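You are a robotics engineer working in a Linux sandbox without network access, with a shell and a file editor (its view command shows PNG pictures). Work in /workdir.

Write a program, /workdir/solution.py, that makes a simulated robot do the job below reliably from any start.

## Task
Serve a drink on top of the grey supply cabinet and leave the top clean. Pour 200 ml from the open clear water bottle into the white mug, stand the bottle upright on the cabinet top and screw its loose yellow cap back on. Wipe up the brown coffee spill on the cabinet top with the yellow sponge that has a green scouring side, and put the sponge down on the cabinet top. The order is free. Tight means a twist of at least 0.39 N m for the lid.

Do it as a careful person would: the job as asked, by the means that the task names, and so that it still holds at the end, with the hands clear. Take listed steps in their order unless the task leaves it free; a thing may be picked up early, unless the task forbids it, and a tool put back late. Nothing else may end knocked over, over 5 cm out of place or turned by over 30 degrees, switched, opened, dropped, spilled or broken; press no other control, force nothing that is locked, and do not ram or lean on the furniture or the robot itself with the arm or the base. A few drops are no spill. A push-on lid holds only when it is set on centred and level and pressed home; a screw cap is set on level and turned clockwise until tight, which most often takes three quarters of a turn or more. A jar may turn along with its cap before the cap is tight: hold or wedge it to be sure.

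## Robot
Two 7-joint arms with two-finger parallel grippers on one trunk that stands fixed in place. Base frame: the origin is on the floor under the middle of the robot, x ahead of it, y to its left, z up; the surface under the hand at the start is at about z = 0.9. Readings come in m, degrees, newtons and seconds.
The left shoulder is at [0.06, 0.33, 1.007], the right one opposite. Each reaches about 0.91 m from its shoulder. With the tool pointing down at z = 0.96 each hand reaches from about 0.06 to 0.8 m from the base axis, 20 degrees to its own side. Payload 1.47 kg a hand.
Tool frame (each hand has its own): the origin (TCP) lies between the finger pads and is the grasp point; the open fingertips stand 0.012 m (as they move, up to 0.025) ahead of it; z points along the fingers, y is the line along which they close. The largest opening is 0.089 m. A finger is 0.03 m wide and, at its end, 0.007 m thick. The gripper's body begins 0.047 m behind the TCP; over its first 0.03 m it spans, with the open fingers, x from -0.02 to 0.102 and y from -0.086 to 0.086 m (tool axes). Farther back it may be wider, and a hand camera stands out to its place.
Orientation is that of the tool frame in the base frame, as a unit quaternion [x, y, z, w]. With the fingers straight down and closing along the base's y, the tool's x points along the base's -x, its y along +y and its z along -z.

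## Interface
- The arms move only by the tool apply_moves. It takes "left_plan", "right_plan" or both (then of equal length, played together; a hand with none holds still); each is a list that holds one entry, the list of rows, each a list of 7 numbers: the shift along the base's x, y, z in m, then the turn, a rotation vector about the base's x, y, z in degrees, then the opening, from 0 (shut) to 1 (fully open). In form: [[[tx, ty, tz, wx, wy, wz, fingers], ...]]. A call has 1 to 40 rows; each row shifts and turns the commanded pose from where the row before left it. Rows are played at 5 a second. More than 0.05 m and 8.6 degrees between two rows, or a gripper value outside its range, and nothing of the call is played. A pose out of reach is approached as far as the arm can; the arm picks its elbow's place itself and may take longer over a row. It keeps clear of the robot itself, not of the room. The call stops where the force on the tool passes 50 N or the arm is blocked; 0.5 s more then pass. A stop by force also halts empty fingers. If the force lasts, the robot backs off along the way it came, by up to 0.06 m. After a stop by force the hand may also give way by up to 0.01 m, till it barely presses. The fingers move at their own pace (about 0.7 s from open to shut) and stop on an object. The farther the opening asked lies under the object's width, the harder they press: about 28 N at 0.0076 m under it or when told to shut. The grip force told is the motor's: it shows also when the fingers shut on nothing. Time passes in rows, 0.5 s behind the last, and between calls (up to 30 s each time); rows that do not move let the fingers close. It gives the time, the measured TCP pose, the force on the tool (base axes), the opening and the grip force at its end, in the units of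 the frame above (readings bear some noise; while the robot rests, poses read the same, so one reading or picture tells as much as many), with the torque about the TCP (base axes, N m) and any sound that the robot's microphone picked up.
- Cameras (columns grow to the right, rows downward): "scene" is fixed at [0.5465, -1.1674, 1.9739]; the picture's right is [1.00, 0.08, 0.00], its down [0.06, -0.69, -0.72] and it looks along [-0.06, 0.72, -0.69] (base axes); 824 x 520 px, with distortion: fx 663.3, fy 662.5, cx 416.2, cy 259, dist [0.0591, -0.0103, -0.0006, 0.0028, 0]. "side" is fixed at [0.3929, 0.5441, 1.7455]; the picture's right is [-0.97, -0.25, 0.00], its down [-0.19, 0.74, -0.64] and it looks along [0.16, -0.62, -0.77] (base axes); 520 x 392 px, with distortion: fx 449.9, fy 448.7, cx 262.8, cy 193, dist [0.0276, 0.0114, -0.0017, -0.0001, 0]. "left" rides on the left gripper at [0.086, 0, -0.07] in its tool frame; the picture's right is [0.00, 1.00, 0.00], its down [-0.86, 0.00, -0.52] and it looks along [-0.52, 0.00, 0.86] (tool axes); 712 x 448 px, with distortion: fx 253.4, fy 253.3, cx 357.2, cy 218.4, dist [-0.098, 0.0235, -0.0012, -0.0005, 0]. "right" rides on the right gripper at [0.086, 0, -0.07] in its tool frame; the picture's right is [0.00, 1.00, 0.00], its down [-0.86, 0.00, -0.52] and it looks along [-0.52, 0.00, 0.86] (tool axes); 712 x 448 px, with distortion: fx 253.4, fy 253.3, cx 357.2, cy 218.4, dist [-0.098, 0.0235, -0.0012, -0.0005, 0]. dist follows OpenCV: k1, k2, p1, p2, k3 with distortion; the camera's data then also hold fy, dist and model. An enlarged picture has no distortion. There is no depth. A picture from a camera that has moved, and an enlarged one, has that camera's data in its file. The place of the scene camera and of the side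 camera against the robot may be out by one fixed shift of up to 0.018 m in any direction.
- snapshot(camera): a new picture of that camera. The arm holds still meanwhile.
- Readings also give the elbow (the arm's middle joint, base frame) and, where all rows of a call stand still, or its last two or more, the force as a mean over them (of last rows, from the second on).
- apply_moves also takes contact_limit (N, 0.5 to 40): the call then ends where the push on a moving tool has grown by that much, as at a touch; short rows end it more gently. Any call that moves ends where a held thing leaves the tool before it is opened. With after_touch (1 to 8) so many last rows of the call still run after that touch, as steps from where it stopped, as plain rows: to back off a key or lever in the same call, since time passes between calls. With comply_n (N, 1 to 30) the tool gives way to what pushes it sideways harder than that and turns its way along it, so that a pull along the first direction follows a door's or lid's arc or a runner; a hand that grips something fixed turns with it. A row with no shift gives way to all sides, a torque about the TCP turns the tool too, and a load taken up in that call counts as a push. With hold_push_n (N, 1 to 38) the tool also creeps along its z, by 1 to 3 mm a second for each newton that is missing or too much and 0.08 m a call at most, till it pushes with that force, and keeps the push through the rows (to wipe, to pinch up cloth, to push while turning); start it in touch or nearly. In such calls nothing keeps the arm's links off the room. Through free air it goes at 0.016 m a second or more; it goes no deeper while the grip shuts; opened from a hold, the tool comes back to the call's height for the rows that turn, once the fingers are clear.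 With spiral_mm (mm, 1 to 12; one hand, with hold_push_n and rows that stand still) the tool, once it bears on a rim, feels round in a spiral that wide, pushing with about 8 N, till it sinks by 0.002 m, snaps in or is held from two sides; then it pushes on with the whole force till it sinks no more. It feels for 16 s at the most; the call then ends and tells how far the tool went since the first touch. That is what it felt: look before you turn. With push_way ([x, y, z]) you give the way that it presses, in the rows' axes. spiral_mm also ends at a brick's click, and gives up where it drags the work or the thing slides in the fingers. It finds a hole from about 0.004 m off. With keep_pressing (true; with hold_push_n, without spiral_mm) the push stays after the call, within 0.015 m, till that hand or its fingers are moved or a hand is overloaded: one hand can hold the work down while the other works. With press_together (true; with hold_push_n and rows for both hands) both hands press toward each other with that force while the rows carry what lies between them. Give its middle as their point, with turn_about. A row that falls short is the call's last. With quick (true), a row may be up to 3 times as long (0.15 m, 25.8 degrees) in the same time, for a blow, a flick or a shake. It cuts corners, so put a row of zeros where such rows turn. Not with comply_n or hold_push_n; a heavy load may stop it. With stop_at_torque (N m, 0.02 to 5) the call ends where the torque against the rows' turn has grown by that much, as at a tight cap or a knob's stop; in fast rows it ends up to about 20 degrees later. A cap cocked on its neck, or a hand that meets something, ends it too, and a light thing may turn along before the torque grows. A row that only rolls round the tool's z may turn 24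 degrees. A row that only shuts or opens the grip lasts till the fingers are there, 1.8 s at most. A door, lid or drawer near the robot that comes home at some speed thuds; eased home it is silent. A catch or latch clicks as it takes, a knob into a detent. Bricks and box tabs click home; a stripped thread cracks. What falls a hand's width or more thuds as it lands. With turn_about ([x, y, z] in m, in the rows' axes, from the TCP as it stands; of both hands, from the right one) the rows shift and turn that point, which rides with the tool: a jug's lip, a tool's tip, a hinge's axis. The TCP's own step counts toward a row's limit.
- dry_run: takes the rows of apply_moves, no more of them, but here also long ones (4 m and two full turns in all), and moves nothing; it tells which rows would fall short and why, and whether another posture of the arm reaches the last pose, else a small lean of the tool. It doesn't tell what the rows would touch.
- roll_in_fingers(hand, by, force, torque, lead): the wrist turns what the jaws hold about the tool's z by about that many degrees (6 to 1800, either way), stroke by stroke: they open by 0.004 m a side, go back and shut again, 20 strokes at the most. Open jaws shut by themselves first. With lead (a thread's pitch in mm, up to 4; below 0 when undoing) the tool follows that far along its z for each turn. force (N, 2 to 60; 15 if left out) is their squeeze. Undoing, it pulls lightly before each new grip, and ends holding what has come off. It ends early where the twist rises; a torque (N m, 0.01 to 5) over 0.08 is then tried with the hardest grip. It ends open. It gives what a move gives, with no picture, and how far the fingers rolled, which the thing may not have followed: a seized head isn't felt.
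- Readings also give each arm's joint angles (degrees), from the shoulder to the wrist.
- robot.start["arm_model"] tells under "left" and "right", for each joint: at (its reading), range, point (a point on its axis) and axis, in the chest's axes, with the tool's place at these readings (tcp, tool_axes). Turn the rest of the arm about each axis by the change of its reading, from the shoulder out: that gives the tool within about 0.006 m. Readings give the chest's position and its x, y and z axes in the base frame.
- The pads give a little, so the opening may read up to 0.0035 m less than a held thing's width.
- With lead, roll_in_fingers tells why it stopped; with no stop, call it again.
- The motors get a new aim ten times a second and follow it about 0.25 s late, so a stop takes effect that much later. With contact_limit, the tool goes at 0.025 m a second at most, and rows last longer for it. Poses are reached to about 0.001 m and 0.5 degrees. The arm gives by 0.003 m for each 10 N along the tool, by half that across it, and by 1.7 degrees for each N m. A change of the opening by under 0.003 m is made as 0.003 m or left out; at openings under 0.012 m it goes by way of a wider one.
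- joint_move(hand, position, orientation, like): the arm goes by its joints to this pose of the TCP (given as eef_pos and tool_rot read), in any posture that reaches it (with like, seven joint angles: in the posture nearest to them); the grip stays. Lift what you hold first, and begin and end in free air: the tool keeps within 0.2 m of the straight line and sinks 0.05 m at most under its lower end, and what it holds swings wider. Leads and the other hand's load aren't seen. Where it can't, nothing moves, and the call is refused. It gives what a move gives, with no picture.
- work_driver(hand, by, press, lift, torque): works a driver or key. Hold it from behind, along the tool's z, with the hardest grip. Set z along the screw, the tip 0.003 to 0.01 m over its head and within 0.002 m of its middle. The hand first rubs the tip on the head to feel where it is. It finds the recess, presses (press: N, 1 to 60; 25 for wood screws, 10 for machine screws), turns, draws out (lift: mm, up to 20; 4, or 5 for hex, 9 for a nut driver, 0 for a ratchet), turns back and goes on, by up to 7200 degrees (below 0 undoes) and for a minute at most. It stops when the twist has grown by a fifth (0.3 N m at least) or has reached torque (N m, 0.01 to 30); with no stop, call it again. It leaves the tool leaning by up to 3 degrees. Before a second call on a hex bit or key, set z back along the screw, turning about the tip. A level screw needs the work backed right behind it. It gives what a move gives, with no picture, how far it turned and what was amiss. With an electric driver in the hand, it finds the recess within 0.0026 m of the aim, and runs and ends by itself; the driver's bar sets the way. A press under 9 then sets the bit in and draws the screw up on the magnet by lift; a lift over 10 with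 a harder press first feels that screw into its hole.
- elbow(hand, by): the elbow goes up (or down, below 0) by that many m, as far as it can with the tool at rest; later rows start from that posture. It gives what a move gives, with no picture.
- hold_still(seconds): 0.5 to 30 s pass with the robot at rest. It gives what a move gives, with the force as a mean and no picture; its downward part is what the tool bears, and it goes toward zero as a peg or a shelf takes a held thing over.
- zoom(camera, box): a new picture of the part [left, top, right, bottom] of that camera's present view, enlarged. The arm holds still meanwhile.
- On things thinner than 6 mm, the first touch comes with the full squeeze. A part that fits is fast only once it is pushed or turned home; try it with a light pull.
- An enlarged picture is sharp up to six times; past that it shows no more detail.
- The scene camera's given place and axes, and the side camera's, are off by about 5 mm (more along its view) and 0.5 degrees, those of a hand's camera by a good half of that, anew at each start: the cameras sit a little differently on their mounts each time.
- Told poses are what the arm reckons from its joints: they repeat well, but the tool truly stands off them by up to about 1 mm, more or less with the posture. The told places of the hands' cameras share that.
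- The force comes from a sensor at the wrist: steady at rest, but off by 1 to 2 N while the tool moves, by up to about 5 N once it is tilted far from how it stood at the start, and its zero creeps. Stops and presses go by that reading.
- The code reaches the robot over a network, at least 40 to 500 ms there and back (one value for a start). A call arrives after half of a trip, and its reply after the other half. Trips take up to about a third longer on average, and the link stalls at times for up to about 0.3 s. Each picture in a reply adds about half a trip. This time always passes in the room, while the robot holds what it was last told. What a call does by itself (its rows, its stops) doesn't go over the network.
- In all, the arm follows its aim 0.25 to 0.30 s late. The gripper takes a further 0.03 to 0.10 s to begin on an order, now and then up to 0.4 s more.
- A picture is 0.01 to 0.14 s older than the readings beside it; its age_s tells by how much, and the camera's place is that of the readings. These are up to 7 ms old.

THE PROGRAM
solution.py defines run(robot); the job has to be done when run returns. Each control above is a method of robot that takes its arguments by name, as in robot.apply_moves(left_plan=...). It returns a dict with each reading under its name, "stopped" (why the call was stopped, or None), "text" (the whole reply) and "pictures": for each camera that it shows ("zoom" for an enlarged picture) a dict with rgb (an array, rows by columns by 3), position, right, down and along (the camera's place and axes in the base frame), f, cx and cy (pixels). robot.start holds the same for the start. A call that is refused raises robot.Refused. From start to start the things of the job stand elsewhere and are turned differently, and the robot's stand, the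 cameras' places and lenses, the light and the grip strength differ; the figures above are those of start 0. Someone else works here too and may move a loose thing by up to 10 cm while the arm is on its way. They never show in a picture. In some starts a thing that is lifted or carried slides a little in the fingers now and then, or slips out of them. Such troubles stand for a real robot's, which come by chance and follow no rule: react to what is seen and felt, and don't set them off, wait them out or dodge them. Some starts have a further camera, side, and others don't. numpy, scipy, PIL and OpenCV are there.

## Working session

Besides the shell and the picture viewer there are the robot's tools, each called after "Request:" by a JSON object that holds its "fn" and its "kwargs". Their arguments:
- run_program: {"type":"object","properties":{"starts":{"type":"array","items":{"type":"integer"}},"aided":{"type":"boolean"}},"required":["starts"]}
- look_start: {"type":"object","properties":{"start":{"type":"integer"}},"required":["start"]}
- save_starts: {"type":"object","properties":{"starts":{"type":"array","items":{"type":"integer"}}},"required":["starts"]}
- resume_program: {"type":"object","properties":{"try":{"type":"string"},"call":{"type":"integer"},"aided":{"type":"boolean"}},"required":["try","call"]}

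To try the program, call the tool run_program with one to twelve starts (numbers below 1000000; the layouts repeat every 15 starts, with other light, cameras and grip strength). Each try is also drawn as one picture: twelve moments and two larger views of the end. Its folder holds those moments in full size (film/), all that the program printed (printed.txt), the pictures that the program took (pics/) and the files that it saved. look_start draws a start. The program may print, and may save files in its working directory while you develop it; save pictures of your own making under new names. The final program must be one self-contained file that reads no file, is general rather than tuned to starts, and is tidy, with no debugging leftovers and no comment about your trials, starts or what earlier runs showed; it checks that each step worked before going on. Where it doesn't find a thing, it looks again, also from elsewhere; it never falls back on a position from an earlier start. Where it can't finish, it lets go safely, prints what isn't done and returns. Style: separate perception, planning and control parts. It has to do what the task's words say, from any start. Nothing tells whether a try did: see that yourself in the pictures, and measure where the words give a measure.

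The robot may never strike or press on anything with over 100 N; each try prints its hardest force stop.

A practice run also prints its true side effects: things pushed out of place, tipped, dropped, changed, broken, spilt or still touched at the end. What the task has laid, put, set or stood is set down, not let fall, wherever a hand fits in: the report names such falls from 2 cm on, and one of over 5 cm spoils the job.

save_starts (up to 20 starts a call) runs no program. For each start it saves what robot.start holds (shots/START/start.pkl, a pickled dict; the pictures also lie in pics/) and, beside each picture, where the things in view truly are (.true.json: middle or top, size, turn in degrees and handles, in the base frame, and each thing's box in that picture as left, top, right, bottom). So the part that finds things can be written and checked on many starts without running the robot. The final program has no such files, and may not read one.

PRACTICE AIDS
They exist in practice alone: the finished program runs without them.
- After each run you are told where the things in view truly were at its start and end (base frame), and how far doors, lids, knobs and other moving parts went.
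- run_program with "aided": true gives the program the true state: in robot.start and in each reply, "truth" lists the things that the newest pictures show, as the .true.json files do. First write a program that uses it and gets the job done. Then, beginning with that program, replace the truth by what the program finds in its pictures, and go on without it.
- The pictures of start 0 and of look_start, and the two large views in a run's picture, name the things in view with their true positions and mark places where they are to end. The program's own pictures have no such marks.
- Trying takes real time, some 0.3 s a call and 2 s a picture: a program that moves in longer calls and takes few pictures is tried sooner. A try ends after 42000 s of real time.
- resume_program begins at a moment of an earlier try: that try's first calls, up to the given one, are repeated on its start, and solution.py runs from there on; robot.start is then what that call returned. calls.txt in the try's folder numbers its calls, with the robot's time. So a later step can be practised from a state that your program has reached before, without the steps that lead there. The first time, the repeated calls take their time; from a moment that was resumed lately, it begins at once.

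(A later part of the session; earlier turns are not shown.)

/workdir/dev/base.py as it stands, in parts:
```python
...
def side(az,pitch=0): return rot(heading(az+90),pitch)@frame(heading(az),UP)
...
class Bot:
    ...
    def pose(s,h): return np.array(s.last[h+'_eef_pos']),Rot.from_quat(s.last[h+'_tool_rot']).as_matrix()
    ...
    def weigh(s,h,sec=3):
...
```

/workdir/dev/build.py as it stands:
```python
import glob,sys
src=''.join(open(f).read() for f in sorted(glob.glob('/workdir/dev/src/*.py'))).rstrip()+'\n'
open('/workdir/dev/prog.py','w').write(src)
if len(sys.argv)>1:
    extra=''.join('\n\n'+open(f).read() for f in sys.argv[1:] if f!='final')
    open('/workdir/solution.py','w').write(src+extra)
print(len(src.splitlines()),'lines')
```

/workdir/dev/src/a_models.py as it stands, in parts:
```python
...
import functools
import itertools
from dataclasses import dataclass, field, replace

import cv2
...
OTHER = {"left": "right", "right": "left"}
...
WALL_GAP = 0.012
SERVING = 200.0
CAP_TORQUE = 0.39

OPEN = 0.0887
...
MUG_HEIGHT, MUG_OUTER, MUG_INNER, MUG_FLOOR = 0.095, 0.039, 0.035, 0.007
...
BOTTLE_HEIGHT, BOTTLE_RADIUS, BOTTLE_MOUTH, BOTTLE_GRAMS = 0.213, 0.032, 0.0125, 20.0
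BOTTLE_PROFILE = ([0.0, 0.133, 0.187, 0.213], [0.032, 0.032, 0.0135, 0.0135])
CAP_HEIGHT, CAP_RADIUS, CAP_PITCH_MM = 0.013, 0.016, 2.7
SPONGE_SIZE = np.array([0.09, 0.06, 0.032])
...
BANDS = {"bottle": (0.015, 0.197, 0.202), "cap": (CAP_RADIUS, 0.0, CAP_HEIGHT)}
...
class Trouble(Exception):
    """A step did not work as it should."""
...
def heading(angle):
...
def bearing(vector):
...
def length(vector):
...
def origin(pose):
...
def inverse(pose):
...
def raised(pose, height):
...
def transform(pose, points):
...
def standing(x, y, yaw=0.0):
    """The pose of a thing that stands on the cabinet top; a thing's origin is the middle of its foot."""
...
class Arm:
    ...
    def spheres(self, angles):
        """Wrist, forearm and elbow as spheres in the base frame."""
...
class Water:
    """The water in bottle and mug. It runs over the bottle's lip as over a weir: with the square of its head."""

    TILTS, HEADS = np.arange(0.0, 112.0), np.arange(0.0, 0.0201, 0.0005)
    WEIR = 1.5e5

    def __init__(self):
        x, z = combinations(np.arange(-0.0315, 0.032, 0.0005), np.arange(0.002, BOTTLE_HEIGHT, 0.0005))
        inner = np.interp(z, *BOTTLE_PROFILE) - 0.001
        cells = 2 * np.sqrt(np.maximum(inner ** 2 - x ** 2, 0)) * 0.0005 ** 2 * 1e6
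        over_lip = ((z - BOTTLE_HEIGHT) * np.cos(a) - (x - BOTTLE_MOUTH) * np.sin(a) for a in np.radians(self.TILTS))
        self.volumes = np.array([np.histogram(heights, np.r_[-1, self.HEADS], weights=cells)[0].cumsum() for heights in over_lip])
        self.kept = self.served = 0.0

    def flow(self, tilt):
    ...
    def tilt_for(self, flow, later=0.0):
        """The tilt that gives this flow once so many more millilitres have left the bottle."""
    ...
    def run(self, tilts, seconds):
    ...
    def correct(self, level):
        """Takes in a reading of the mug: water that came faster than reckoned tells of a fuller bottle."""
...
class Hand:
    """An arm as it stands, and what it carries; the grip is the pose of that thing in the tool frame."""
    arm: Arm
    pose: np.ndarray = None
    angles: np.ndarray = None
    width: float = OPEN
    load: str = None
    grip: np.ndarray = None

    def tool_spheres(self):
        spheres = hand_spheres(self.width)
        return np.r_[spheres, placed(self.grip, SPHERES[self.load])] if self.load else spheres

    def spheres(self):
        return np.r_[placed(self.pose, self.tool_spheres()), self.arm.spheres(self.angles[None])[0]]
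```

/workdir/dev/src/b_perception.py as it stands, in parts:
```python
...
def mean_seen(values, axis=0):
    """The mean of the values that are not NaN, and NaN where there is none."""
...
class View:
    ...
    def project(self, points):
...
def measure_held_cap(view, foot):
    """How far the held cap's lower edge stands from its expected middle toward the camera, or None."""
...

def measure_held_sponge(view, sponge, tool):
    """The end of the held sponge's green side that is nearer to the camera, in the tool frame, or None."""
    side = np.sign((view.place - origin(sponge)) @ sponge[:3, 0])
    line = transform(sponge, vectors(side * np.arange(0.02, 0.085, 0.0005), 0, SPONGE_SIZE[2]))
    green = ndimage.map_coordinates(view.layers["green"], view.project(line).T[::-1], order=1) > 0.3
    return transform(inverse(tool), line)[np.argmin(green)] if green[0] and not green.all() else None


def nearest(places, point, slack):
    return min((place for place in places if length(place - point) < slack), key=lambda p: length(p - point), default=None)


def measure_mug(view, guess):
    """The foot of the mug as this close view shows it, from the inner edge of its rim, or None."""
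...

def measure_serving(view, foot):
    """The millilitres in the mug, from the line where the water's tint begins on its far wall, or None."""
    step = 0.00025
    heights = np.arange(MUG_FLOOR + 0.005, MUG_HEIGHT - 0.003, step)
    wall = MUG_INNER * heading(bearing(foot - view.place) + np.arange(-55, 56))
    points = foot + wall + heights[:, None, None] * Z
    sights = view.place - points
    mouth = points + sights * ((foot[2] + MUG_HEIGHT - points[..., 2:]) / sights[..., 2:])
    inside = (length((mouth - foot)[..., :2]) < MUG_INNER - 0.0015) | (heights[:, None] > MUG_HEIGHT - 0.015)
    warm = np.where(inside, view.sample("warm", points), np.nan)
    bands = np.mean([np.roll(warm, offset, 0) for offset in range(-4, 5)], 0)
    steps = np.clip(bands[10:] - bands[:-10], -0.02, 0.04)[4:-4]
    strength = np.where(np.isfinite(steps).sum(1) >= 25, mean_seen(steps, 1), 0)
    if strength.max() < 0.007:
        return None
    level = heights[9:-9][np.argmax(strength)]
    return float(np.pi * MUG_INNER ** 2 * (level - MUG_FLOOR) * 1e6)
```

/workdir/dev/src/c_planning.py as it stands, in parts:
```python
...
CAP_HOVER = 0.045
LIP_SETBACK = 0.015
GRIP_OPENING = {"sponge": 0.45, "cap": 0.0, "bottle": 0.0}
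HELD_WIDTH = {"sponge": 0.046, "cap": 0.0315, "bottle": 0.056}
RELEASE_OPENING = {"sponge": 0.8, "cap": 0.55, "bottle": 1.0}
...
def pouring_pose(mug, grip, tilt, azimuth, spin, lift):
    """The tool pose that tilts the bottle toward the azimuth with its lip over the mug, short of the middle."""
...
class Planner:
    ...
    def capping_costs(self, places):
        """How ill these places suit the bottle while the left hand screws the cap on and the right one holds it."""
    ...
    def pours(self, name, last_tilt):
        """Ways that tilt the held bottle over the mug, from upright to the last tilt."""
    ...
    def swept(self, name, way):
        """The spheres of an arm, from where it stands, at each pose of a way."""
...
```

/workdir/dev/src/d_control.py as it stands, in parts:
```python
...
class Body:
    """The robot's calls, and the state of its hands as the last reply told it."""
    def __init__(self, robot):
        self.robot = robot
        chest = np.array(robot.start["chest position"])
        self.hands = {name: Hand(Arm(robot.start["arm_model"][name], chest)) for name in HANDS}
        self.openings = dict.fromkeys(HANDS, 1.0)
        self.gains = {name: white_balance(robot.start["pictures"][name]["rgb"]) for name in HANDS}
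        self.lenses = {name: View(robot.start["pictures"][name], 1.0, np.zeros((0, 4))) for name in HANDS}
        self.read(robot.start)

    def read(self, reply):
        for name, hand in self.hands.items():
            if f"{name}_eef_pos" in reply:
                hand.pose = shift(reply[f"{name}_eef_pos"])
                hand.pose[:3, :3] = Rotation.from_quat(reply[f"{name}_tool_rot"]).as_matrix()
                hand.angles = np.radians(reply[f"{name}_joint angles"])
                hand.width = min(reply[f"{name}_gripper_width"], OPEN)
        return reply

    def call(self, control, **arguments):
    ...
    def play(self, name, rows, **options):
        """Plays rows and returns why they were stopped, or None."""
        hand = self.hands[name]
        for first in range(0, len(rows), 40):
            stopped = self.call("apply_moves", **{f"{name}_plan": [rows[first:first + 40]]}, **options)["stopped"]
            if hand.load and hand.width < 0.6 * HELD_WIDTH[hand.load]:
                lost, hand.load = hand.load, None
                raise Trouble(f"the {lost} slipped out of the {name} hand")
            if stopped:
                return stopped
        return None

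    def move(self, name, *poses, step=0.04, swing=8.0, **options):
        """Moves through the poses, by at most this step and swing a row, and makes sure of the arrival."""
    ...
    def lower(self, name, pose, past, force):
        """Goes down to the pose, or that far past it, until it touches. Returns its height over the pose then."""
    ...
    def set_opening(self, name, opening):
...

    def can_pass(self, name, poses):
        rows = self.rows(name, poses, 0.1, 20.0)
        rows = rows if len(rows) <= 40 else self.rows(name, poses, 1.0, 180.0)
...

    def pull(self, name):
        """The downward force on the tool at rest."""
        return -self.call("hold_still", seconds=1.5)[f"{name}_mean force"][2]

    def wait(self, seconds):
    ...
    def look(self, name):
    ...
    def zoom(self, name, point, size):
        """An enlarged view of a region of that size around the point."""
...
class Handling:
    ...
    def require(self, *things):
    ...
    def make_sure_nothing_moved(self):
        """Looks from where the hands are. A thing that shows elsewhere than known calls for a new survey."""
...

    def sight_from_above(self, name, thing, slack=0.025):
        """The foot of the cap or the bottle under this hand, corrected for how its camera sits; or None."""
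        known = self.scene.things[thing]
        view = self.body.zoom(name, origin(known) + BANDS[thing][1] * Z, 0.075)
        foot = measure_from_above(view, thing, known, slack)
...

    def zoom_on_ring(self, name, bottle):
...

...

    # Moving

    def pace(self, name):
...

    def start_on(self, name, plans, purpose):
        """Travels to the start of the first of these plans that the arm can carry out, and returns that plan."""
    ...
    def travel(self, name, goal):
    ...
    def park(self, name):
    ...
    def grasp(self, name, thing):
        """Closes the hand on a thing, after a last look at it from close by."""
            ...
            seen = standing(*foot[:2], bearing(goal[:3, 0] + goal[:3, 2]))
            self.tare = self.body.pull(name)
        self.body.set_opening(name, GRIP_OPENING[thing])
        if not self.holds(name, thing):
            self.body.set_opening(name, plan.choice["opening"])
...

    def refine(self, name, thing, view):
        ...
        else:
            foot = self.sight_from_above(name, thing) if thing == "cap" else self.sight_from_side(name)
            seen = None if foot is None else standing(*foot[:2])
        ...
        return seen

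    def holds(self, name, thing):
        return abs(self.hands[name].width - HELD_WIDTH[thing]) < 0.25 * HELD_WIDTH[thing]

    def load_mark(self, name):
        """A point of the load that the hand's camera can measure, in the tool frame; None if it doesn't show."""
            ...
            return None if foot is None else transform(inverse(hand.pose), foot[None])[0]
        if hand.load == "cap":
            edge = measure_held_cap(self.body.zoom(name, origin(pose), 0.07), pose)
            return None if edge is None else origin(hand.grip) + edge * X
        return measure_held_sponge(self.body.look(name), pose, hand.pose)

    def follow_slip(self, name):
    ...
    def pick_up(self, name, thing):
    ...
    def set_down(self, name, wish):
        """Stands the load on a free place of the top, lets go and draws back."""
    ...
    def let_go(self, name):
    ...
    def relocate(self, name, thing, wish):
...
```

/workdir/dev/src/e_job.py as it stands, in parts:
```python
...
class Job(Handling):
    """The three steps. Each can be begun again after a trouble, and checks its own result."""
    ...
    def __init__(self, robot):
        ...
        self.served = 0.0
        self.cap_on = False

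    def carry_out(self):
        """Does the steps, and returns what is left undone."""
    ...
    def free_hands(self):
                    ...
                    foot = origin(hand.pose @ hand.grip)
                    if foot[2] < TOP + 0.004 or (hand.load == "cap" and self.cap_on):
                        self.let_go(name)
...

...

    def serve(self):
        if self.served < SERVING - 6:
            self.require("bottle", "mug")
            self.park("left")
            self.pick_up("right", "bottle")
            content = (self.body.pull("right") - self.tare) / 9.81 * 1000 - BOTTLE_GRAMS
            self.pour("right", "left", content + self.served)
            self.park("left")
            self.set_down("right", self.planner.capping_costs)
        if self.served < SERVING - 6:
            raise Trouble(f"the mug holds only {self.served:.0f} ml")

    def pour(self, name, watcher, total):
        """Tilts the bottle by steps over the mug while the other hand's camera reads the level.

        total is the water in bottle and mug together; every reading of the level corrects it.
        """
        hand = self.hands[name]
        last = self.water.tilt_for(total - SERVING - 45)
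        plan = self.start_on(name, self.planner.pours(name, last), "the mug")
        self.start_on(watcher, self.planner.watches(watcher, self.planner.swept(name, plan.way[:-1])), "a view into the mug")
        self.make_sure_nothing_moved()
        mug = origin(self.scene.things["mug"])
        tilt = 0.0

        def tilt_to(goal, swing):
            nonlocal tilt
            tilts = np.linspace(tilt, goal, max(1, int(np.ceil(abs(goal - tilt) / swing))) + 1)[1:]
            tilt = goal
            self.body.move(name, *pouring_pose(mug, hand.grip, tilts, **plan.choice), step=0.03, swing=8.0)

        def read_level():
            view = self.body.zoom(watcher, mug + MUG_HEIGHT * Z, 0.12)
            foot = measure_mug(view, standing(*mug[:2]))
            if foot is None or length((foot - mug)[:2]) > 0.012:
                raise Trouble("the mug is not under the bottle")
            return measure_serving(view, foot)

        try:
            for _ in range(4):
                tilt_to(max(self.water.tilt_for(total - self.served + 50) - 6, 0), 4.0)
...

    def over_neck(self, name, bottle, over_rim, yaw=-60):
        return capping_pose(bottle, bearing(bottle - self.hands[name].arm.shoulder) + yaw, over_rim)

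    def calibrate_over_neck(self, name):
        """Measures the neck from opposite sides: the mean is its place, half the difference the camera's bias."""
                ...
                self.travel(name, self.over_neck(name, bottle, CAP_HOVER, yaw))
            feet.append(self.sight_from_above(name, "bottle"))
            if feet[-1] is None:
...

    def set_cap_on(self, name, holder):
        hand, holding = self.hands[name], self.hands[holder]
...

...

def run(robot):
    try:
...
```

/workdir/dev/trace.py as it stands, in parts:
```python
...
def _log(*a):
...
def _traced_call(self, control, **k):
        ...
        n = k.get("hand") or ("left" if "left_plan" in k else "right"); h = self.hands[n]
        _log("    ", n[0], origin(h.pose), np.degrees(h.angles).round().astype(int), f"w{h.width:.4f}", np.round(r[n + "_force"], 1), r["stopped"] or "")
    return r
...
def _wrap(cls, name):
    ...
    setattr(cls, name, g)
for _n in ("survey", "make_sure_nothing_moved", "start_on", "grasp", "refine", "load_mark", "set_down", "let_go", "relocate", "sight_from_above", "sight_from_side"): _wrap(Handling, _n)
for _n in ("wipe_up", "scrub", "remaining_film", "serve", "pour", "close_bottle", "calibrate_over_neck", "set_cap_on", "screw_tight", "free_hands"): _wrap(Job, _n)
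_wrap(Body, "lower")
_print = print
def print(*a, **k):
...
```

```bash
cd /workdir && python - <<'E'
def edit(p,*pairs):
    p='/workdir/dev/src/'+p; s=open(p).read()
    for a,b in pairs:
        if isinstance(a,tuple):
            i=s.index(a[0]); j=s.index(a[1],i) if a[1] else len(s); s=s[:i]+b+s[j:]
        else:
            assert s.count(a)==1,(s.count(a),a); s=s.replace(a,b)
    open(p,'w').write(s)
import inspect
open('/workdir/dev/ed.py','w').write('''def edit(p,*pairs):
    p=p if p.startswith('/') else '/workdir/dev/src/'+p; s=open(p).read()
    for a,b in pairs:
        if isinstance(a,tuple):
            i=s.index(a[0]); j=s.index(a[1],i+1) if a[1] else len(s); s=s[:i]+b+s[j:]
        else:
            assert s.count(a)==1,(s.count(a),a); s=s.replace(a,b)
    open(p,'w').write(s)
''')
edit('a_models.py',
 ('WEIR = 1.5e5','WEIR = 1.8e5'),
 ('import itertools\n','import itertools\nimport re\n'),
 ('SERVING = 200.0\n','SERVING, SERVING_SLACK = 200.0, 6.0\n'),
 ('''    width: float = OPEN
''','''    width: float = OPEN
    squeeze: float = 0.0
'''),
 ('CAP_HEIGHT, CAP_RADIUS, CAP_PITCH_MM = 0.013, 0.016, 2.7','''BOTTLE_FIRST_TOUCH, BOTTLE_SQUEEZE = 0.0625, 16.5  # a harder squeeze leaves a dent in the thin wall
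CAP_HEIGHT, CAP_RADIUS, CAP_SEAT, CAP_PITCH_MM = 0.013, 0.016, 0.204, 2.7'''))
edit('b_perception.py',
 (('def measure_held_sponge','def nearest'),'''def measure_closure(view, bottle):
    """The height from the lower edge of the bottle's ring to the top of the cap on it, seen from the side."""
    eye = transform(inverse(bottle), view.place[None])[0]
    heights = np.arange(0.185, 0.24, 0.0002)
    points = CAP_RADIUS * heading(bearing(eye) + np.arange(-40, 41, 5)) + heights[:, None, None] * Z
    pixels = view.project(transform(bottle, points.reshape(-1, 3)))
    yellow = ndimage.map_coordinates(view.layers["yellow"], pixels.T[::-1], order=1).reshape(len(heights), -1)
    solid = heights[ndimage.binary_opening(yellow.mean(1) > 0.6, iterations=7)]
    return float(np.ptp(solid)) if len(solid) else 0.0


'''),
 ('''def measure_serving(view, foot):
    """The millilitres in the mug, from the line where the water's tint begins on its far wall, or None."""''',
  '''def measure_serving(view, foot, least, most):
    """The millilitres in the mug, within bounds, from the line where the water's tint begins on its far wall; or None."""'''),
 ('''    strength = np.where(np.isfinite(steps).sum(1) >= 25, mean_seen(steps, 1), 0)
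    if strength.max() < 0.007:
        return None
    level = heights[9:-9][np.argmax(strength)]
    return float(np.pi * MUG_INNER ** 2 * (level - MUG_FLOOR) * 1e6)
''','''    volumes = np.pi * MUG_INNER ** 2 * (heights[9:-9] - MUG_FLOOR) * 1e6
    strength = np.where((np.isfinite(steps).sum(1) >= 25) & (volumes > least) & (volumes < most), mean_seen(steps, 1), 0)
    return float(volumes[np.argmax(strength)]) if strength.max() > 0.007 else None
'''))
edit('c_planning.py',
 ('GRIP_OPENING = {"sponge": 0.45, "cap": 0.0, "bottle": 0.0}','GRIP_OPENING = {"sponge": 0.45, "cap": 0.0, "bottle": 0.645}'),
 ('"bottle": 0.056}','"bottle": 0.058}'))
edit('d_control.py',
 ('''                hand.width = min(reply[f"{name}_gripper_width"], OPEN)
''','''                hand.width, hand.squeeze = min(reply[f"{name}_gripper_width"], OPEN), reply[f"{name}_gripper_force"]
        self.time = reply.get("t", self.time)
'''),
 ('''        self.read(robot.start)
''','''        self.time = 0.0
        self.read(robot.start)
'''),
 ('if hand.load and hand.width < 0.6 * HELD_WIDTH[hand.load]:','if hand.load and not self.holds(name, hand.load):'),
 ('''    def can_pass(self''','''    def grip(self, name, thing):
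        """Closes the fingers. On the soft bottle a first, light squeeze tells how far they may go."""
        self.set_opening(name, GRIP_OPENING[thing])
        if thing == "bottle" and self.holds(name, thing):
            depth = (BOTTLE_FIRST_TOUCH - GRIP_OPENING[thing] * OPEN) * BOTTLE_SQUEEZE / self.hands[name].squeeze
            self.set_opening(name, (BOTTLE_FIRST_TOUCH - np.clip(depth, 0.0085, 0.013)) / OPEN)
        return self.holds(name, thing)

    def holds(self, name, thing):
        hand = self.hands[name]
        return hand.squeeze > 2 and abs(hand.width - HELD_WIDTH[thing]) < 0.25 * HELD_WIDTH[thing]

    def can_pass(self'''),
 ('''    def pull(self, name):
        """The downward force on the tool at rest."""
        return -self.call("hold_still", seconds=1.5)[f"{name}_mean force"][2]
''','''    def weigh(self, name):
        """The grams that pull down on the tool at rest."""
        return -self.call("hold_still", seconds=1.5)[f"{name}_mean force"][2] / 0.00981

    def roll(self, name, angle):
        """Turns the cap between the fingers by up to that angle. Returns how far, and the twist that ended it."""
        torque = 1.45 * CAP_TORQUE
        reply = self.call("roll_in_fingers", hand=name, by=angle, force=20, torque=torque if angle > 0 else 2 * torque,
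                          lead=float(np.sign(angle)) * CAP_PITCH_MM)
        self.openings[name] = 0.0 if self.holds(name, "cap") else self.hands[name].width / OPEN
        stopped = reply["stopped"] or ""
        slipping = re.search(r"about ([\\d.]+) N m", stopped)
        return reply["fingers rolled"], torque if "torque asked for" in stopped else float(slipping[1]) if slipping else 0.0
'''),
 ('''            self.tare = self.body.pull(name)
        self.body.set_opening(name, GRIP_OPENING[thing])
        if not self.holds(name, thing):''','''            self.tare = self.body.weigh(name)
        if not self.body.grip(name, thing):'''),
 (('    def holds(self, name, thing):\n        return abs','    def load_mark'),''),
 ('''        if hand.load == "cap":
            edge = measure_held_cap(self.body.zoom(name, origin(pose), 0.07), pose)
            return None if edge is None else origin(hand.grip) + edge * X
        return measure_held_sponge(self.body.look(name), pose, hand.pose)
''','''        edge = measure_held_cap(self.body.zoom(name, origin(pose), 0.07), pose) if hand.load == "cap" else None
        return None if edge is None else origin(hand.grip) + edge * X
'''))
edit('e_job.py',
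 ('''        self.served = 0.0
''',''),
 (('    def serve(self):','    def over_neck'),'''    def serve(self):
        if self.water.served < SERVING - SERVING_SLACK:
            self.require("bottle", "mug")
            self.park("left")
            self.pick_up("right", "bottle")
            self.water.kept = self.body.weigh("right") - self.tare - BOTTLE_GRAMS
            Pouring(self, self.water, "right", "left").carry_out()
            self.park("left")
            self.set_down("right", self.planner.capping_costs)
        self.check_serving("left")

    def check_serving(self, name):
        self.require("mug")
        self.park(OTHER[name])
        views = self.planner.watches(name, [self.hands[OTHER[name]].spheres()])
        for _ in range(3):
            self.start_on(name, views, "a view into the mug")
            level = self.read_level(name, 40, 300)
            if level is not None:
                self.water.served = level
                break
        if level is None or level < SERVING - SERVING_SLACK:
            raise Trouble("the water in the mug does not show" if level is None else f"the mug holds only {level:.0f} ml")

    # Capping

    def close_bottle(self):
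        self.require("bottle", *(() if self.cap_on else ("cap",)))
        self.cap_on = "cap" not in self.scene.things
        if not np.isfinite(self.planner.capping_costs(origin(self.scene.things["bottle"]))):
            self.relocate("right", "bottle", self.planner.capping_costs)
        self.park("right")
        self.calibrate_over_neck("left")
        if not self.cap_on:
            self.pick_up("left", "cap")
        self.travel("left", self.over_neck("left", origin(self.scene.things["bottle"]), CAP_HOVER))
        self.grasp("right", "bottle")
        if self.cap_on:
            self.body.set_opening("left", 0.6)
            self.body.move("left", self.rim_pose("left", "right", CAP_SEAT - BOTTLE_HEIGHT), step=0.005, contact_limit=5)
        else:
            self.set_cap_on("left", "right")
        self.screw_tight("left", "right")

'''),
 (('    def set_cap_on','def run(robot)'),'''    def rim_pose(self, name, holder, over_rim):
        """The pose that has the cap that high over the rim of the held bottle, as the capping hand sees it."""
        hand, holding = self.hands[name], self.hands[holder]
        bottle = standing(*origin(holding.pose @ holding.grip)[:2])
        foot = self.sight_from_above(name, "bottle", bottle, 0.012)
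        if foot is None:
            raise Trouble("the neck does not show under the hand")
        offset = hand.pose[:3, :3] @ origin(hand.grip) * (X + Y) if hand.load else 0
        return self.over_neck(name, foot - offset, over_rim)

    def set_cap_on(self, name, holder):
        """Lowers the cap until it touches; how low it comes tells whether it has gone over the neck."""
        hand = self.hands[name]
        if self.follow_slip(name) > 0.0015:
            raise Trouble("the cap has slid in the fingers")
        rim = self.rim_pose(name, holder, 0.0)
        self.body.move(name, raised(rim, 0.008), step=0.01)
        self.body.move(name, raised(rim, 0.005), step=0.002)
        height = self.body.lower(name, rim, 0.012, 4)
        if height > -0.004:
            self.body.play(name, [[0.0] * 7] * 5, hold_push_n=6, spiral_mm=5)
            height = hand.pose[2, 3] - rim[2, 3]
        if not -0.012 < height < -0.004:
            self.body.move(name, raised(rim, CAP_HOVER), step=0.01)
            raise Trouble("the cap did not go over the neck")
        hand.load, self.cap_on, self.turned = None, True, 0.0

    def screw_tight(self, name, holder):
        hand, holding = self.hands[name], self.hands[holder]
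        for _ in range(2):
            angle, twist = self.body.roll(name, 720)
            self.turned += angle
            if twist > 1.2 * CAP_TORQUE:
                break
        if twist and self.turned < 100:
            self.body.roll(name, -540)
            if self.body.holds(name, "cap"):
                hand.load, self.cap_on = "cap", False
            self.body.move(name, raised(hand.pose, CAP_HOVER), step=0.005)
            raise Trouble("the cap jammed before it was screwed down")
        self.body.set_opening(name, 0.6)
        self.body.move(name, raised(hand.pose, CAP_HOVER), step=0.01)
        bottle = holding.pose @ holding.grip
        closure = measure_closure(self.zoom_on_ring(holder, raised(bottle, 0.012)), bottle)
        if twist < CAP_TORQUE or abs(closure - (CAP_SEAT + CAP_HEIGHT - BANDS["bottle"][1])) > 0.003:
            raise Trouble("the cap is not tight on the neck")
        self.park(name)
        self.let_go(holder)


'''),
 ('''        self.cap_on = False

''','''        self.cap_on, self.turned = False, 0.0

'''),
 (''' or (hand.load == "cap" and self.cap_on):''',':'))
edit('d_control.py',
 ('''    def sight_from_above(self, name, thing, slack=0.025):
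        """The foot of the cap or the bottle under this hand, corrected for how its camera sits; or None."""
        known = self.scene.things[thing]
''','''    def sight_from_above(self, name, thing, known, slack=0.025):
        """The foot of the cap or the bottle under this hand, corrected for how its camera sits; or None."""
'''),
 ('self.sight_from_above(name, thing) if','self.sight_from_above(name, thing, known) if'),
 ('''    # Moving
''','''    def read_level(self, name, least, most):
        """The millilitres in the mug before this hand's camera, or None if no water line shows within the bounds."""
        mug = self.scene.things["mug"]
        view = self.body.zoom(name, origin(mug) + MUG_HEIGHT * Z, 0.12)
        foot = measure_mug(view, mug)
        if foot is None or length((foot - origin(mug))[:2]) > 0.014:
            raise Trouble("the mug is not where it was")
        return measure_serving(view, foot, least, most)

    # Moving
'''))
edit('e_job.py',('feet.append(self.sight_from_above(name, "bottle"))','feet.append(self.sight_from_above(name, "bottle", self.scene.things["bottle"]))'))
s=open('/workdir/dev/src/d_control.py').read().rstrip()+'''


class Pouring:
    """One hand tilts the bottle over the mug, while the other hand's camera reads the level."""

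    def __init__(self, handling, water, name, watcher):
        self.handling, self.body, self.water = handling, handling.body, water
        self.name, self.watcher = name, watcher
        self.tilt, self.last_tilt = 0.0, water.tilt_for(3, SERVING - water.served + 50)
        self.plan = None

    def carry_out(self):
        handling, planner, water = self.handling, self.handling.planner, self.water
        self.plan = handling.start_on(self.name, planner.pours(self.name, self.last_tilt), "the mug")
        watches = planner.watches(self.watcher, planner.swept(self.name, self.plan.way[:-1]))
        handling.start_on(self.watcher, watches, "a view into the mug")
        handling.make_sure_nothing_moved()
        try:
            for _ in range(3):
                self.tilt_to(max(water.tilt_for(0, -50) - 5, 45), 4.0)
                water.served = handling.read_level(self.watcher, water.served - 60, water.served + 40) or water.served
                if water.served > SERVING - SERVING_SLACK / 2:
                    break
                self.follow_slip()
                self.tilt_to(max(water.tilt_for(0, -25), 50), 1.5)
                self.stream()
        finally:
            if handling.hands[self.name].load:
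                self.tilt_to(0.0, 4.0)

    def stream(self):
        """Keeps up a steady stream that thins as the mug fills, and returns when what is under way will do."""
        water, clock, least = self.water, self.body.time, self.water.served - 10
        for _ in range(40):
            missing = SERVING - water.served
            if missing < 0.5 + 1.8 * water.flow(self.tilt):
                break
            flow, before = np.clip(missing / 6, 2.0, 10.0), self.tilt
            self.tilt_to(min(water.tilt_for(flow, 2 * flow), self.tilt + 3, self.last_tilt), 0.6)
            water.run(np.r_[np.linspace(before, self.tilt, 6), [self.tilt] * 3], self.body.time - clock)
            clock = self.body.time
            level = self.handling.read_level(self.watcher, least, water.served + 50)
            if level is not None:
                water.correct(level)
                least = level - 15
            self.follow_slip()

    def tilt_to(self, goal, swing):
        tilts = np.linspace(self.tilt, goal, int(abs(goal - self.tilt) / swing) + 2)[1:]
        mug, grip = origin(self.handling.scene.things["mug"]), self.handling.hands[self.name].grip
        self.tilt = goal
        self.body.move(self.name, *pouring_pose(mug, grip, tilts, **self.plan.choice), step=0.03)

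    def follow_slip(self):
        self.handling.follow_slip(self.name)
        if abs(self.handling.hands[self.name].grip[2, 3]) > 0.012:
            raise Trouble("the bottle has slid to the fingertips")


'''
open('/workdir/dev/src/d_control.py','w').write(s)
s=open('/workdir/dev/trace.py').read()
s=s.replace('"pour", ','"check_serving", "rim_pose", ').replace('"sight_from_side"','"sight_from_side", "read_level"').replace('_wrap(Body, "lower")','''for _n in ("lower", "roll", "weigh"): _wrap(Body, _n)
_wrap(Pouring, "stream")
_pour = Pouring.carry_out; _tilt = Pouring.tilt_to
def _tilt_to(self, goal, swing):
    if self.tilt == 0: self.w0, self.s0, self.k0, self.t0 = self.body.weigh(self.name), self.water.served, self.water.kept, self.body.time
    _log(f"tilt {self.tilt:.1f}->{goal:.1f} served {self.water.served:.1f} total {self.water.served + self.water.kept:.0f} flow {self.water.flow(self.tilt):.1f}")
    _tilt(self, goal, swing)
    if goal == 0: print(f"pour: level {self.water.served:.0f} weighed {self.s0 + self.w0 - self.body.weigh(self.name):.0f} total {self.k0 + self.s0:.0f}->{self.water.served + self.water.kept:.0f} {self.body.time - self.t0:.0f}s grip {self.handling.hands[self.name].squeeze}")
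Pouring.tilt_to = _tilt_to
_closure = measure_closure
def measure_closure(*a):
    r = _closure(*a); print(f"closure {r*1e3:.1f}"); return r
_roll = Body.roll
def _rolled(self, *a):
    r = _roll(self, *a); print("roll", r); return r
Body.roll = _rolled
_check = Job.check_serving
def _checked(self, *a):
    _check(self, *a); print(f"checked {self.water.served:.0f}")
Job.check_serving = _checked''').replace('f"w{h.width:.4f}"','f"w{h.width:.4f}/{h.squeeze:.0f}"').replace('r["stopped"] or "")','r["stopped"] or "", r.get("sound") or "")')
open('/workdir/dev/trace.py','w').write(s)
E
python dev/build.py dev/trace.py && python -c "import ast;ast.parse(open('solution.py').read())"
```

```text
1634 lines
```

Request:
{"fn": "run_program", "kwargs": {"starts": [0,2], "aided": true}}

```text
start 0: the program ran to its end; ended at 1079 s after 646 calls; force stops 0; side effects: none; picture: runs/021_start0/film.png
truly, at the start (base frame, m): water bottle middle [0.696, -0.046, 1.006], turned 36.0 degrees; mug middle [0.527, 0.111, 0.947], turned 98.0 degrees; supply cabinet top top [0.523, -0.18, 0.9], turned -90.0 degrees; sponge middle [0.397, 0.094, 0.916]; spray bottle trigger middle [0.62, 0.147, 1.125], turned to -0.0 degrees (shut 0.0, open 20.0); lid middle [0.43, -0.12, 0.906], turned 90.0 degrees; spray bottle middle [0.62, 0.11, 1.035], turned -90.0 degrees; dust cloth middle [0.519, -0.349, 0.903], its own corners [[0.674, -0.508, 0.903], [0.677, -0.205, 0.903], [0.373, -0.197, 0.904], [0.371, -0.499, 0.904]], 100% lying open
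truly, at the end (base frame, m): water bottle middle [0.443, 0.017, 1.006], turned 66.0 degrees; mug middle [0.527, 0.111, 0.947], turned 98.0 degrees; supply cabinet top top [0.523, -0.18, 0.9], turned -90.0 degrees; sponge middle [0.367, 0.097, 0.916]; lid middle [0.443, 0.017, 1.11], turned -141.0 degrees; spray bottle trigger middle [0.62, 0.147, 1.125], turned to -0.0 degrees (shut 0.0, open 20.0); dust cloth middle [0.519, -0.349, 0.903], its own corners [[0.674, -0.508, 0.903], [0.677, -0.205, 0.903], [0.373, -0.197, 0.904], [0.371, -0.499, 0.904]], 100% lying open
truly, parts that move: spray bottle trigger turns from 0 (shut) to 20 (open) degrees: -0 at the start, -0 to -0 on the way, -0 at the end
Trouble in pouring 200 ml: the sprayer is not where it was.
pour: level 193 weighed 166 total 309->322 41s grip 15.4
Trouble in pouring 200 ml: the mug is not where it was.
pour: level 198 weighed 205 total 380->334 40s grip 16.9
Trouble in pouring 200 ml: the mug holds only 191 ml.
pour: level 202 weighed 205 total 385->325 60s grip 17.1
checked 194
Trouble in screwing the cap on: the sprayer is not where it was.
roll (220.0, 0.5655)
closure 13.4
Trouble in screwing the cap on: the cap is not tight on the neck.
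roll (1.0, 0.5655)
closure 13.4
Trouble in screwing the cap on: the cap is not tight on the neck.
roll (7.0, 0.5655)
closure 12.8
Trouble in screwing the cap on: the cap is not tight on the neck.
roll (1.0, 0.5655)
closure 13.8
Trouble in screwing the cap on: the cap is not tight on the neck.
roll (1.0, 0.5655)
closure 14.8
Trouble in screwing the cap on: the cap is not tight on the neck.
Not done: screwing the cap on.

start 2: the program ran to its end; ended at 1102 s after 693 calls; force stops 0; side effects: none; picture: runs/021_start2/film.png
truly, at the start (base frame, m): water bottle middle [0.691, -0.049, 1.006], turned 106.0 degrees; mug middle [0.576, -0.058, 0.947], turned 93.0 degrees; supply cabinet top top [0.523, -0.18, 0.9], turned -90.0 degrees; sponge middle [0.388, 0.1, 0.916]; spray bottle trigger middle [0.62, 0.147, 1.125], turned to -0.0 degrees (shut 0.0, open 20.0); lid middle [0.43, -0.12, 0.906], turned 90.0 degrees; spray bottle middle [0.62, 0.11, 1.035], turned -90.0 degrees; dust cloth middle [0.519, -0.349, 0.903], its own corners [[0.675, -0.507, 0.903], [0.677, -0.205, 0.903], [0.373, -0.197, 0.904], [0.371, -0.499, 0.904]], 100% lying open
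truly, at the end (base frame, m): water bottle middle [0.364, -0.123, 1.006], turned 120.0 degrees; mug middle [0.576, -0.058, 0.947], turned 93.0 degrees; supply cabinet top top [0.523, -0.18, 0.9], turned -90.0 degrees; sponge middle [0.386, 0.106, 0.916]; lid middle [0.364, -0.123, 1.11], turned -74.0 degrees; spray bottle trigger middle [0.62, 0.147, 1.125], turned to -0.0 degrees (shut 0.0, open 20.0); dust cloth middle [0.519, -0.349, 0.903], its own corners [[0.675, -0.507, 0.903], [0.677, -0.205, 0.903], [0.373, -0.197, 0.904], [0.371, -0.499, 0.904]], 100% lying open
truly, parts that move: spray bottle trigger turns from 0 (shut) to 20 (open) degrees: -0 at the start, -0 to -0 on the way, -0 at the end
pour: level 0 weighed -27 total 349->349 11s grip 15.6
Trouble in pouring 200 ml: the bottle has slid to the fingertips.
pour: level 0 weighed 24 total 333->333 11s grip 17.5
Trouble in pouring 200 ml: the mug is not where it was.
pour: level 0 weighed 4 total 318->318 12s grip 17.6
Trouble in pouring 200 ml: the bottle has slid to the fingertips.
Trouble in pouring 200 ml: the bottle slipped out of the right hand.
pour: level 0 weighed 6 total 308->308 11s grip 18.1
Trouble in pouring 200 ml: the mug is not where it was.
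pour: level 59 weighed 71 total 343->343 22s grip 16.7
Trouble in pouring 200 ml: the mug is not where it was.
Trouble in screwing the cap on: the sprayer is not where it was.
Trouble in screwing the cap on: the sprayer is not where it was.
roll (219.0, 0.5655)
closure 16.2
Trouble in screwing the cap on: the cap is not tight on the neck.
roll (1.0, 0.5655)
closure 16.0
Trouble in screwing the cap on: the cap is not tight on the neck.
roll (1.0, 0.5655)
closure 16.4
Trouble in screwing the cap on: the cap is not tight on the neck.
roll (1.0, 0.5655)
closure 16.4
Trouble in screwing the cap on: the cap is not tight on the neck.
Not done: pouring 200 ml, screwing the cap on.
```

```bash
cd /workdir && cat > dev/keep.sh <<'E'
#!/bin/bash
# copy a run's pictures and logs to data/
for r in "$@"; do for d in runs/${r}*; do n=$(basename $d); mkdir -p data/$n; cp -r $d/pics $d/trace.txt $d/calls.txt data/$n/ 2>/dev/null; done; done
E
chmod +x dev/keep.sh; dev/keep.sh 021; grep -E 'tilt|read_level|load_mark \[|PRINT|< weigh' runs/021_start0/trace.txt | grep -v '> read_level' | awk '{printf "%s | ", $0; if(NR%3==0) print ""}' | sed 's/< //g' | cut -c1-230 | head -50
```

```text
[51 88s] PRINT Trouble in pouring 200 ml: the sprayer is not where it was. | [71 123s] weigh 376.1468 | [74 127s] load_mark [-0.1122 -0.0039  0.0111] | 
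[76 132s] weigh 705.4027 | [87 153s] weigh 586.1366 | [87 153s] tilt 0.0->73.8 served 0.0 total 309 flow 0.0 | 
[90 158s] load_mark [-0.1121 -0.0039  0.0101] | [90 158s] tilt 73.8->80.1 served 0.0 total 309 flow 0.0 | [91 161s] tilt 80.1->83.1 served 0.0 total 309 flow 0.0 | 
[94 163s] load_mark [-0.1126 -0.0035  0.0104] | [94 163s] tilt 83.1->85.9 served 2.8 total 309 flow 2.3 | [97 166s] load_mark [-0.1128 -0.0037  0.0111] | 
[97 166s] tilt 85.9->86.9 served 27.5 total 309 flow 8.9 | [99 168s] read_level 58.6889 | [100 168s] load_mark [-0.1128 -0.0037  0.0104] | 
[100 168s] tilt 86.9->87.9 served 58.7 total 318 flow 9.4 | [102 171s] read_level 88.5144 | [103 171s] load_mark [-0.1131 -0.0034  0.0106] | 
[103 171s] tilt 87.9->89.0 served 88.5 total 322 flow 8.7 | [105 174s] read_level 116.4156 | [106 174s] load_mark [-0.1125 -0.0035  0.0107] | 
[106 174s] tilt 89.0->90.3 served 116.4 total 323 flow 8.5 | [108 176s] read_level 139.5063 | [109 176s] load_mark [-0.1129 -0.0035  0.0108] | 
[109 176s] tilt 90.3->91.4 served 139.5 total 319 flow 8.2 | [111 179s] read_level 160.6728 | [112 179s] load_mark [-0.1131 -0.0035  0.0113] | 
[112 179s] tilt 91.4->91.6 served 160.7 total 314 flow 8.4 | [114 181s] read_level 177.0287 | [115 181s] load_mark [-0.113  -0.0035  0.0113] | 
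[115 181s] tilt 91.6->91.4 served 177.0 total 314 flow 5.9 | [117 183s] read_level 193.3847 | [118 183s] load_mark [-0.1133 -0.0038  0.0104] | 
[118 183s] tilt 91.4->82.1 served 193.4 total 322 flow 3.7 | [120 186s] ! read_level the mug is not where it was | [120 186s] tilt 82.1->0.0 served 193.4 total 322 flow 0.0 | 
[122 194s] weigh 419.9796 | [122 194s] PRINT pour: level 193 weighed 166 total 309->322 41s grip 15.4 | [122 194s] PRINT Trouble in pouring 200 ml: the mug is not where it was. | 
[155 250s] weigh 273.1906 | [158 254s] load_mark [-0.1133 -0.0034  0.0092] | [160 259s] weigh 480.1223 | 
[171 280s] weigh 410.8053 | [171 280s] tilt 0.0->79.5 served 193.4 total 380 flow 0.0 | [173 285s] read_level 179.9151 | 
[174 285s] load_mark [-0.1132 -0.003   0.0085] | [174 285s] tilt 79.5->85.6 served 179.9 total 367 flow 0.0 | [175 288s] tilt 85.6->88.6 served 179.9 total 367 flow 0.0 | 
[177 290s] read_level 188.5741 | [178 290s] load_mark [-0.1132 -0.0029  0.0085] | [178 290s] tilt 88.6->88.5 served 188.6 total 374 flow 2.8 | 
[180 293s] read_level 189.5362 | [181 293s] load_mark [-0.1135 -0.0033  0.0094] | [181 293s] tilt 88.5->88.8 served 189.5 total 369 flow 1.7 | 
[183 295s] read_level 188.5741 | [184 295s] load_mark [-0.1133 -0.0028  0.0091] | [184 295s] tilt 88.8->89.0 served 188.6 total 362 flow 1.8 | 
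[186 297s] read_level 190.4983 | [187 297s] load_mark [-0.1135 -0.0028  0.0092] | [187 297s] tilt 89.0->89.3 served 190.5 total 358 flow 1.8 | 
[189 300s] read_level 190.4983 | [190 300s] load_mark [-0.1135 -0.0031  0.0091] | [190 300s] tilt 89.3->89.6 served 190.5 total 352 flow 1.8 | 
[192 302s] read_level 187.6120 | [193 302s] load_mark [-0.1136 -0.003   0.0101] | [193 302s] tilt 89.6->90.0 served 187.6 total 343 flow 1.7 | 
[195 304s] read_level 189.5362 | [196 304s] load_mark [-0.1137 -0.0031  0.0092] | [196 304s] tilt 90.0->90.2 served 189.5 total 339 flow 1.9 | 
[198 306s] read_level 178.9530 | [199 306s] load_mark [-0.1139 -0.0027  0.009 ] | [199 306s] tilt 90.2->91.1 served 179.0 total 319 flow 1.4 | 
[201 309s] read_level 197.2331 | [202 309s] load_mark [-0.1134 -0.0028  0.0088] | [202 309s] tilt 91.1->81.8 served 197.2 total 333 flow 3.8 | 
[204 312s] read_level 198.1952 | [204 312s] tilt 81.8->0.0 served 198.2 total 334 flow 0.0 | [206 320s] weigh 399.5923 | 
[206 320s] PRINT pour: level 198 weighed 205 total 380->334 40s grip 16.9 | [233 371s] read_level 191.4604 | [233 371s] PRINT Trouble in pouring 200 ml: the mug holds only 191 ml. | 
[254 410s] weigh 255.8614 | [257 414s] load_mark [-0.1136 -0.0032  0.0088] | [259 418s] weigh 468.9093 | 
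[270 439s] weigh 484.1998 | [270 439s] tilt 0.0->79.2 served 191.5 total 385 flow 0.0 | [272 444s] read_level 186.6499 | 
[273 444s] load_mark [-0.1135 -0.0031  0.0089] | [273 444s] tilt 79.2->85.3 served 186.6 total 380 flow 0.0 | [274 447s] tilt 85.3->88.2 served 186.6 total 380 flow 0.0 | 
[276 449s] read_level 191.4604 | [277 449s] load_mark [-0.1135 -0.0031  0.0087] | [277 449s] tilt 88.2->88.2 served 191.5 total 383 flow 2.5 | 
[279 451s] read_level 190.4983 | [280 451s] load_mark [-0.1137 -0.003   0.0088] | [280 451s] tilt 88.2->88.5 served 190.5 total 375 flow 1.7 | 
[282 453s] read_level 190.4983 | [283 453s] load_mark [-0.1137 -0.0031  0.0079] | [283 453s] tilt 88.5->88.8 served 190.5 total 369 flow 1.8 | 
[285 455s] read_level 190.4983 | [286 455s] load_mark [-0.1139 -0.0033  0.0093] | [286 455s] tilt 88.8->89.0 served 190.5 total 363 flow 1.8 | 
[288 458s] read_level 189.5362 | [289 458s] load_mark [-0.1136 -0.0027  0.0086] | [289 458s] tilt 89.0->89.4 served 189.5 total 356 flow 1.7 | 
[291 460s] read_level 190.4983 | [292 460s] load_mark [-0.1135 -0.0031  0.0083] | [292 460s] tilt 89.4->89.7 served 190.5 total 351 flow 1.8 | 
[294 462s] read_level 180.8772 | [295 462s] load_mark [-0.1135 -0.0035  0.009 ] | [295 462s] tilt 89.7->90.6 served 180.9 total 333 flow 1.5 | 
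[297 465s] read_level 177.9909 | [298 465s] load_mark [-0.1137 -0.0028  0.0089] | [298 465s] tilt 90.6->90.9 served 178.0 total 320 flow 2.7 | 
[300 467s] read_level 198.1952 | [301 467s] load_mark [-0.1142 -0.0033  0.008 ] | [301 467s] tilt 90.9->81.6 served 198.2 total 337 flow 3.6 | 
[303 470s] read_level 188.5741 | [304 470s] load_mark [-0.1141 -0.0031  0.0089] | [304 470s] tilt 81.6->87.7 served 188.6 total 327 flow 0.0 | 
[305 473s] tilt 87.7->90.6 served 188.6 total 327 flow 0.0 | [307 475s] read_level 200.1195 | [308 475s] load_mark [-0.1134 -0.003   0.0087] | 
[308 475s] tilt 90.6->81.6 served 200.1 total 339 flow 2.6 | [310 478s] read_level 192.4226 | [311 478s] load_mark [-0.1135 -0.0032  0.0088] | 
[311 478s] tilt 81.6->87.7 served 192.4 total 332 flow 0.0 | [312 481s] tilt 87.7->90.6 served 192.4 total 332 flow 0.0 | [314 483s] read_level 192.4226 | 
[315 483s] load_mark [-0.1137 -0.003   0.0084] | [315 483s] tilt 90.6->90.7 served 192.4 total 329 flow 2.1 | [317 485s] read_level 193.3847 | 
[318 485s] load_mark [-0.1136 -0.0032  0.0086] | [318 485s] tilt 90.7->90.9 served 193.4 total 324 flow 1.8 | [320 487s] read_level 191.4604 | 
[321 487s] load_mark [-0.1133 -0.0029  0.0084] | [321 487s] tilt 90.9->90.9 served 191.5 total 315 flow 1.7 | [323 490s] read_level 202.0437 | 
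[324 490s] load_mark [-0.1133 -0.0028  0.009 ] | [324 490s] tilt 90.9->0.0 served 202.0 total 325 flow 1.5 | [326 498s] weigh 470.9480 | 
[326 498s] PRINT pour: level 202 weighed 205 total 385->325 60s grip 17.1 | [351 540s] read_level 194.3468 | [351 540s] PRINT checked 194 | 
[378 577s] load_mark [0.0151 0.     0.0277] | [387 593s] PRINT Trouble in screwing the cap on: the sprayer is not where it was. | [433 658s] load_mark [0.0155 0.     0.0274] | 
[447 687s] weigh 323.1397 | [450 691s] load_mark [-0.1125 -0.0037  0.0068] | [451 691s] load_mark [0.0156 0.     0.0274] | 
```

```bash
cd /workdir && grep -E 'tilt|read_level|load_mark \[|PRINT|< weigh|< start_on.*spin|< survey' runs/021_start2/trace.txt | grep -v '> read_level' | sed 's/< //g' | cut -c1-200 | head -64
```

```text
[4 2s] survey {mug:[ 0.5754 -0.0809  0.9   ], bottle:[ 0.6843 -0.0557  0.9   ], cap:[ 0.4305 -0.1221  0.9   ], sponge:[0.3899 0.0958 0.9   ], sprayer:[0.6112 0.1079 0.9   ]}
[6 2s] survey {mug:[ 0.5753 -0.081   0.9   ], bottle:[ 0.6848 -0.0554  0.9   ], cap:[ 0.4305 -0.122   0.9   ], sponge:[0.3899 0.0958 0.9   ], sprayer:[0.6112 0.108  0.9   ]}
[43 68s] survey {mug:[ 0.5751 -0.0793  0.9   ], bottle:[ 0.684  -0.0555  0.9   ], cap:[ 0.4303 -0.1219  0.9   ], sponge:[0.3876 0.1017 0.9   ], sprayer:[0.6096 0.1082 0.9   ]}
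[54 85s] weigh -100.9174
[57 89s] load_mark [-0.1206 -0.0009  0.0394]
[59 93s] weigh 268.0938
[63 98s] start_on [ 0.5537 -0.116   1.1575]{azimuth:_, spin:_, lift:0.0000}
[70 111s] weigh 272.1713
[70 111s] tilt 0.0->71.2 served 0.0 total 349 flow 0.0
[73 115s] load_mark [-0.1216 -0.0006  0.0363]
[73 115s] tilt 71.2->0.0 served 0.0 total 349 flow 0.0
[75 122s] weigh 298.6748
[75 122s] PRINT pour: level 0 weighed -27 total 349->349 11s grip 15.6
[75 122s] PRINT Trouble in pouring 200 ml: the bottle has slid to the fingertips.
[102 163s] survey {mug:[ 0.5755 -0.0812  0.9   ], bottle:[ 0.5061 -0.1423  0.9   ], cap:[ 0.4305 -0.122   0.9   ], sponge:[0.3876 0.1016 0.9   ], sprayer:[0.6128 0.1087 0.9   ]}
[113 179s] weigh -66.2589
[116 183s] load_mark [-0.1176 -0.0008  0.0113]
[118 187s] weigh 286.4424
[122 192s] start_on [ 0.5541 -0.1182  1.1489]{azimuth:_, spin:_, lift:0.0000}
[129 206s] weigh 310.9072
[129 206s] tilt 0.0->72.4 served 0.0 total 333 flow 0.0
[131 210s] ! read_level the mug is not where it was
[131 210s] tilt 72.4->0.0 served 0.0 total 333 flow 0.0
[133 217s] weigh 286.4424
[133 217s] PRINT pour: level 0 weighed 24 total 333->333 11s grip 17.5
[133 217s] PRINT Trouble in pouring 200 ml: the mug is not where it was.
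[159 255s] survey {mug:[ 0.5755 -0.0809  0.9   ], bottle:[ 0.5049 -0.1487  0.9   ], cap:[ 0.4303 -0.1222  0.9   ], sponge:[0.3875 0.1019 0.9   ], sprayer:[0.6143 0.1067 0.9   ]}
[170 272s] weigh -0.0000
[173 276s] load_mark [-0.1175  0.0002  0.0121]
[175 280s] weigh 338.4302
[179 285s] start_on [ 0.5546 -0.1179  1.1491]{azimuth:_, spin:_, lift:0.0000}
[186 300s] weigh 302.7523
[186 300s] tilt 0.0->73.3 served 0.0 total 318 flow 0.0
[189 305s] load_mark [-0.1305 -0.0064  0.0288]
[189 305s] tilt 73.3->0.0 served 0.0 total 318 flow 0.0
[191 312s] weigh 298.6748
[191 312s] PRINT pour: level 0 weighed 4 total 318->318 12s grip 17.6
[191 312s] PRINT Trouble in pouring 200 ml: the bottle has slid to the fingertips.
[215 350s] survey {mug:[ 0.5751 -0.0811  0.9   ], bottle:[ 0.4607 -0.1923  0.9   ], cap:[ 0.4303 -0.1222  0.9   ], sponge:[0.3873 0.1015 0.9   ], sprayer:[0.6036 0.1094 0.9   ]}
[230 378s] weigh -43.8328
[233 382s] load_mark [-0.1308 -0.0016  0.0031]
[234 384s] PRINT Trouble in pouring 200 ml: the bottle slipped out of the right hand.
[245 404s] survey {mug:[ 0.5751 -0.081   0.9   ], bottle:[ 0.4924 -0.1675  0.9   ], cap:[ 0.4303 -0.1222  0.9   ], sponge:[0.3875 0.1014 0.9   ], sprayer:[0.6124 0.1086 0.9   ]}
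[258 423s] weigh -17.3293
[261 426s] load_mark [-0.118  -0.0003  0.0109]
[263 430s] weigh 310.9072
[267 435s] start_on [ 0.5539 -0.118   1.1495]{azimuth:_, spin:_, lift:0.0000}
[274 448s] weigh 333.3333
[274 448s] tilt 0.0->73.9 served 0.0 total 308 flow 0.0
[276 452s] ! read_level the mug is not where it was
[276 452s] tilt 73.9->0.0 served 0.0 total 308 flow 0.0
[278 459s] weigh 327.2171
[278 459s] PRINT pour: level 0 weighed 6 total 308->308 11s grip 18.1
[278 459s] PRINT Trouble in pouring 200 ml: the mug is not where it was.
[304 501s] survey {mug:[ 0.575 -0.081  0.9  ], bottle:[ 0.4995 -0.1546  0.9   ], cap:[ 0.4299 -0.1221  0.9   ], sponge:[0.3875 0.1012 0.9   ], sprayer:[0.6009 0.1049 0.9   ]}
[315 519s] weigh -7.1356
[318 523s] load_mark [-0.1176 -0.0011  0.0111]
[320 527s] weigh 355.7594
[324 532s] start_on [ 0.5536 -0.1175  1.149 ]{azimuth:_, spin:_, lift:0.0000}
[331 546s] weigh 375.1274
[331 546s] tilt 0.0->71.7 served 0.0 total 343 flow 0.0
[334 550s] load_mark [-0.1171 -0.0009  0.0099]
[334 550s] tilt 71.7->78.4 served 0.0 total 343 flow 0.0
[335 552s] tilt 78.4->81.4 served 0.0 total 343 flow 0.0
```

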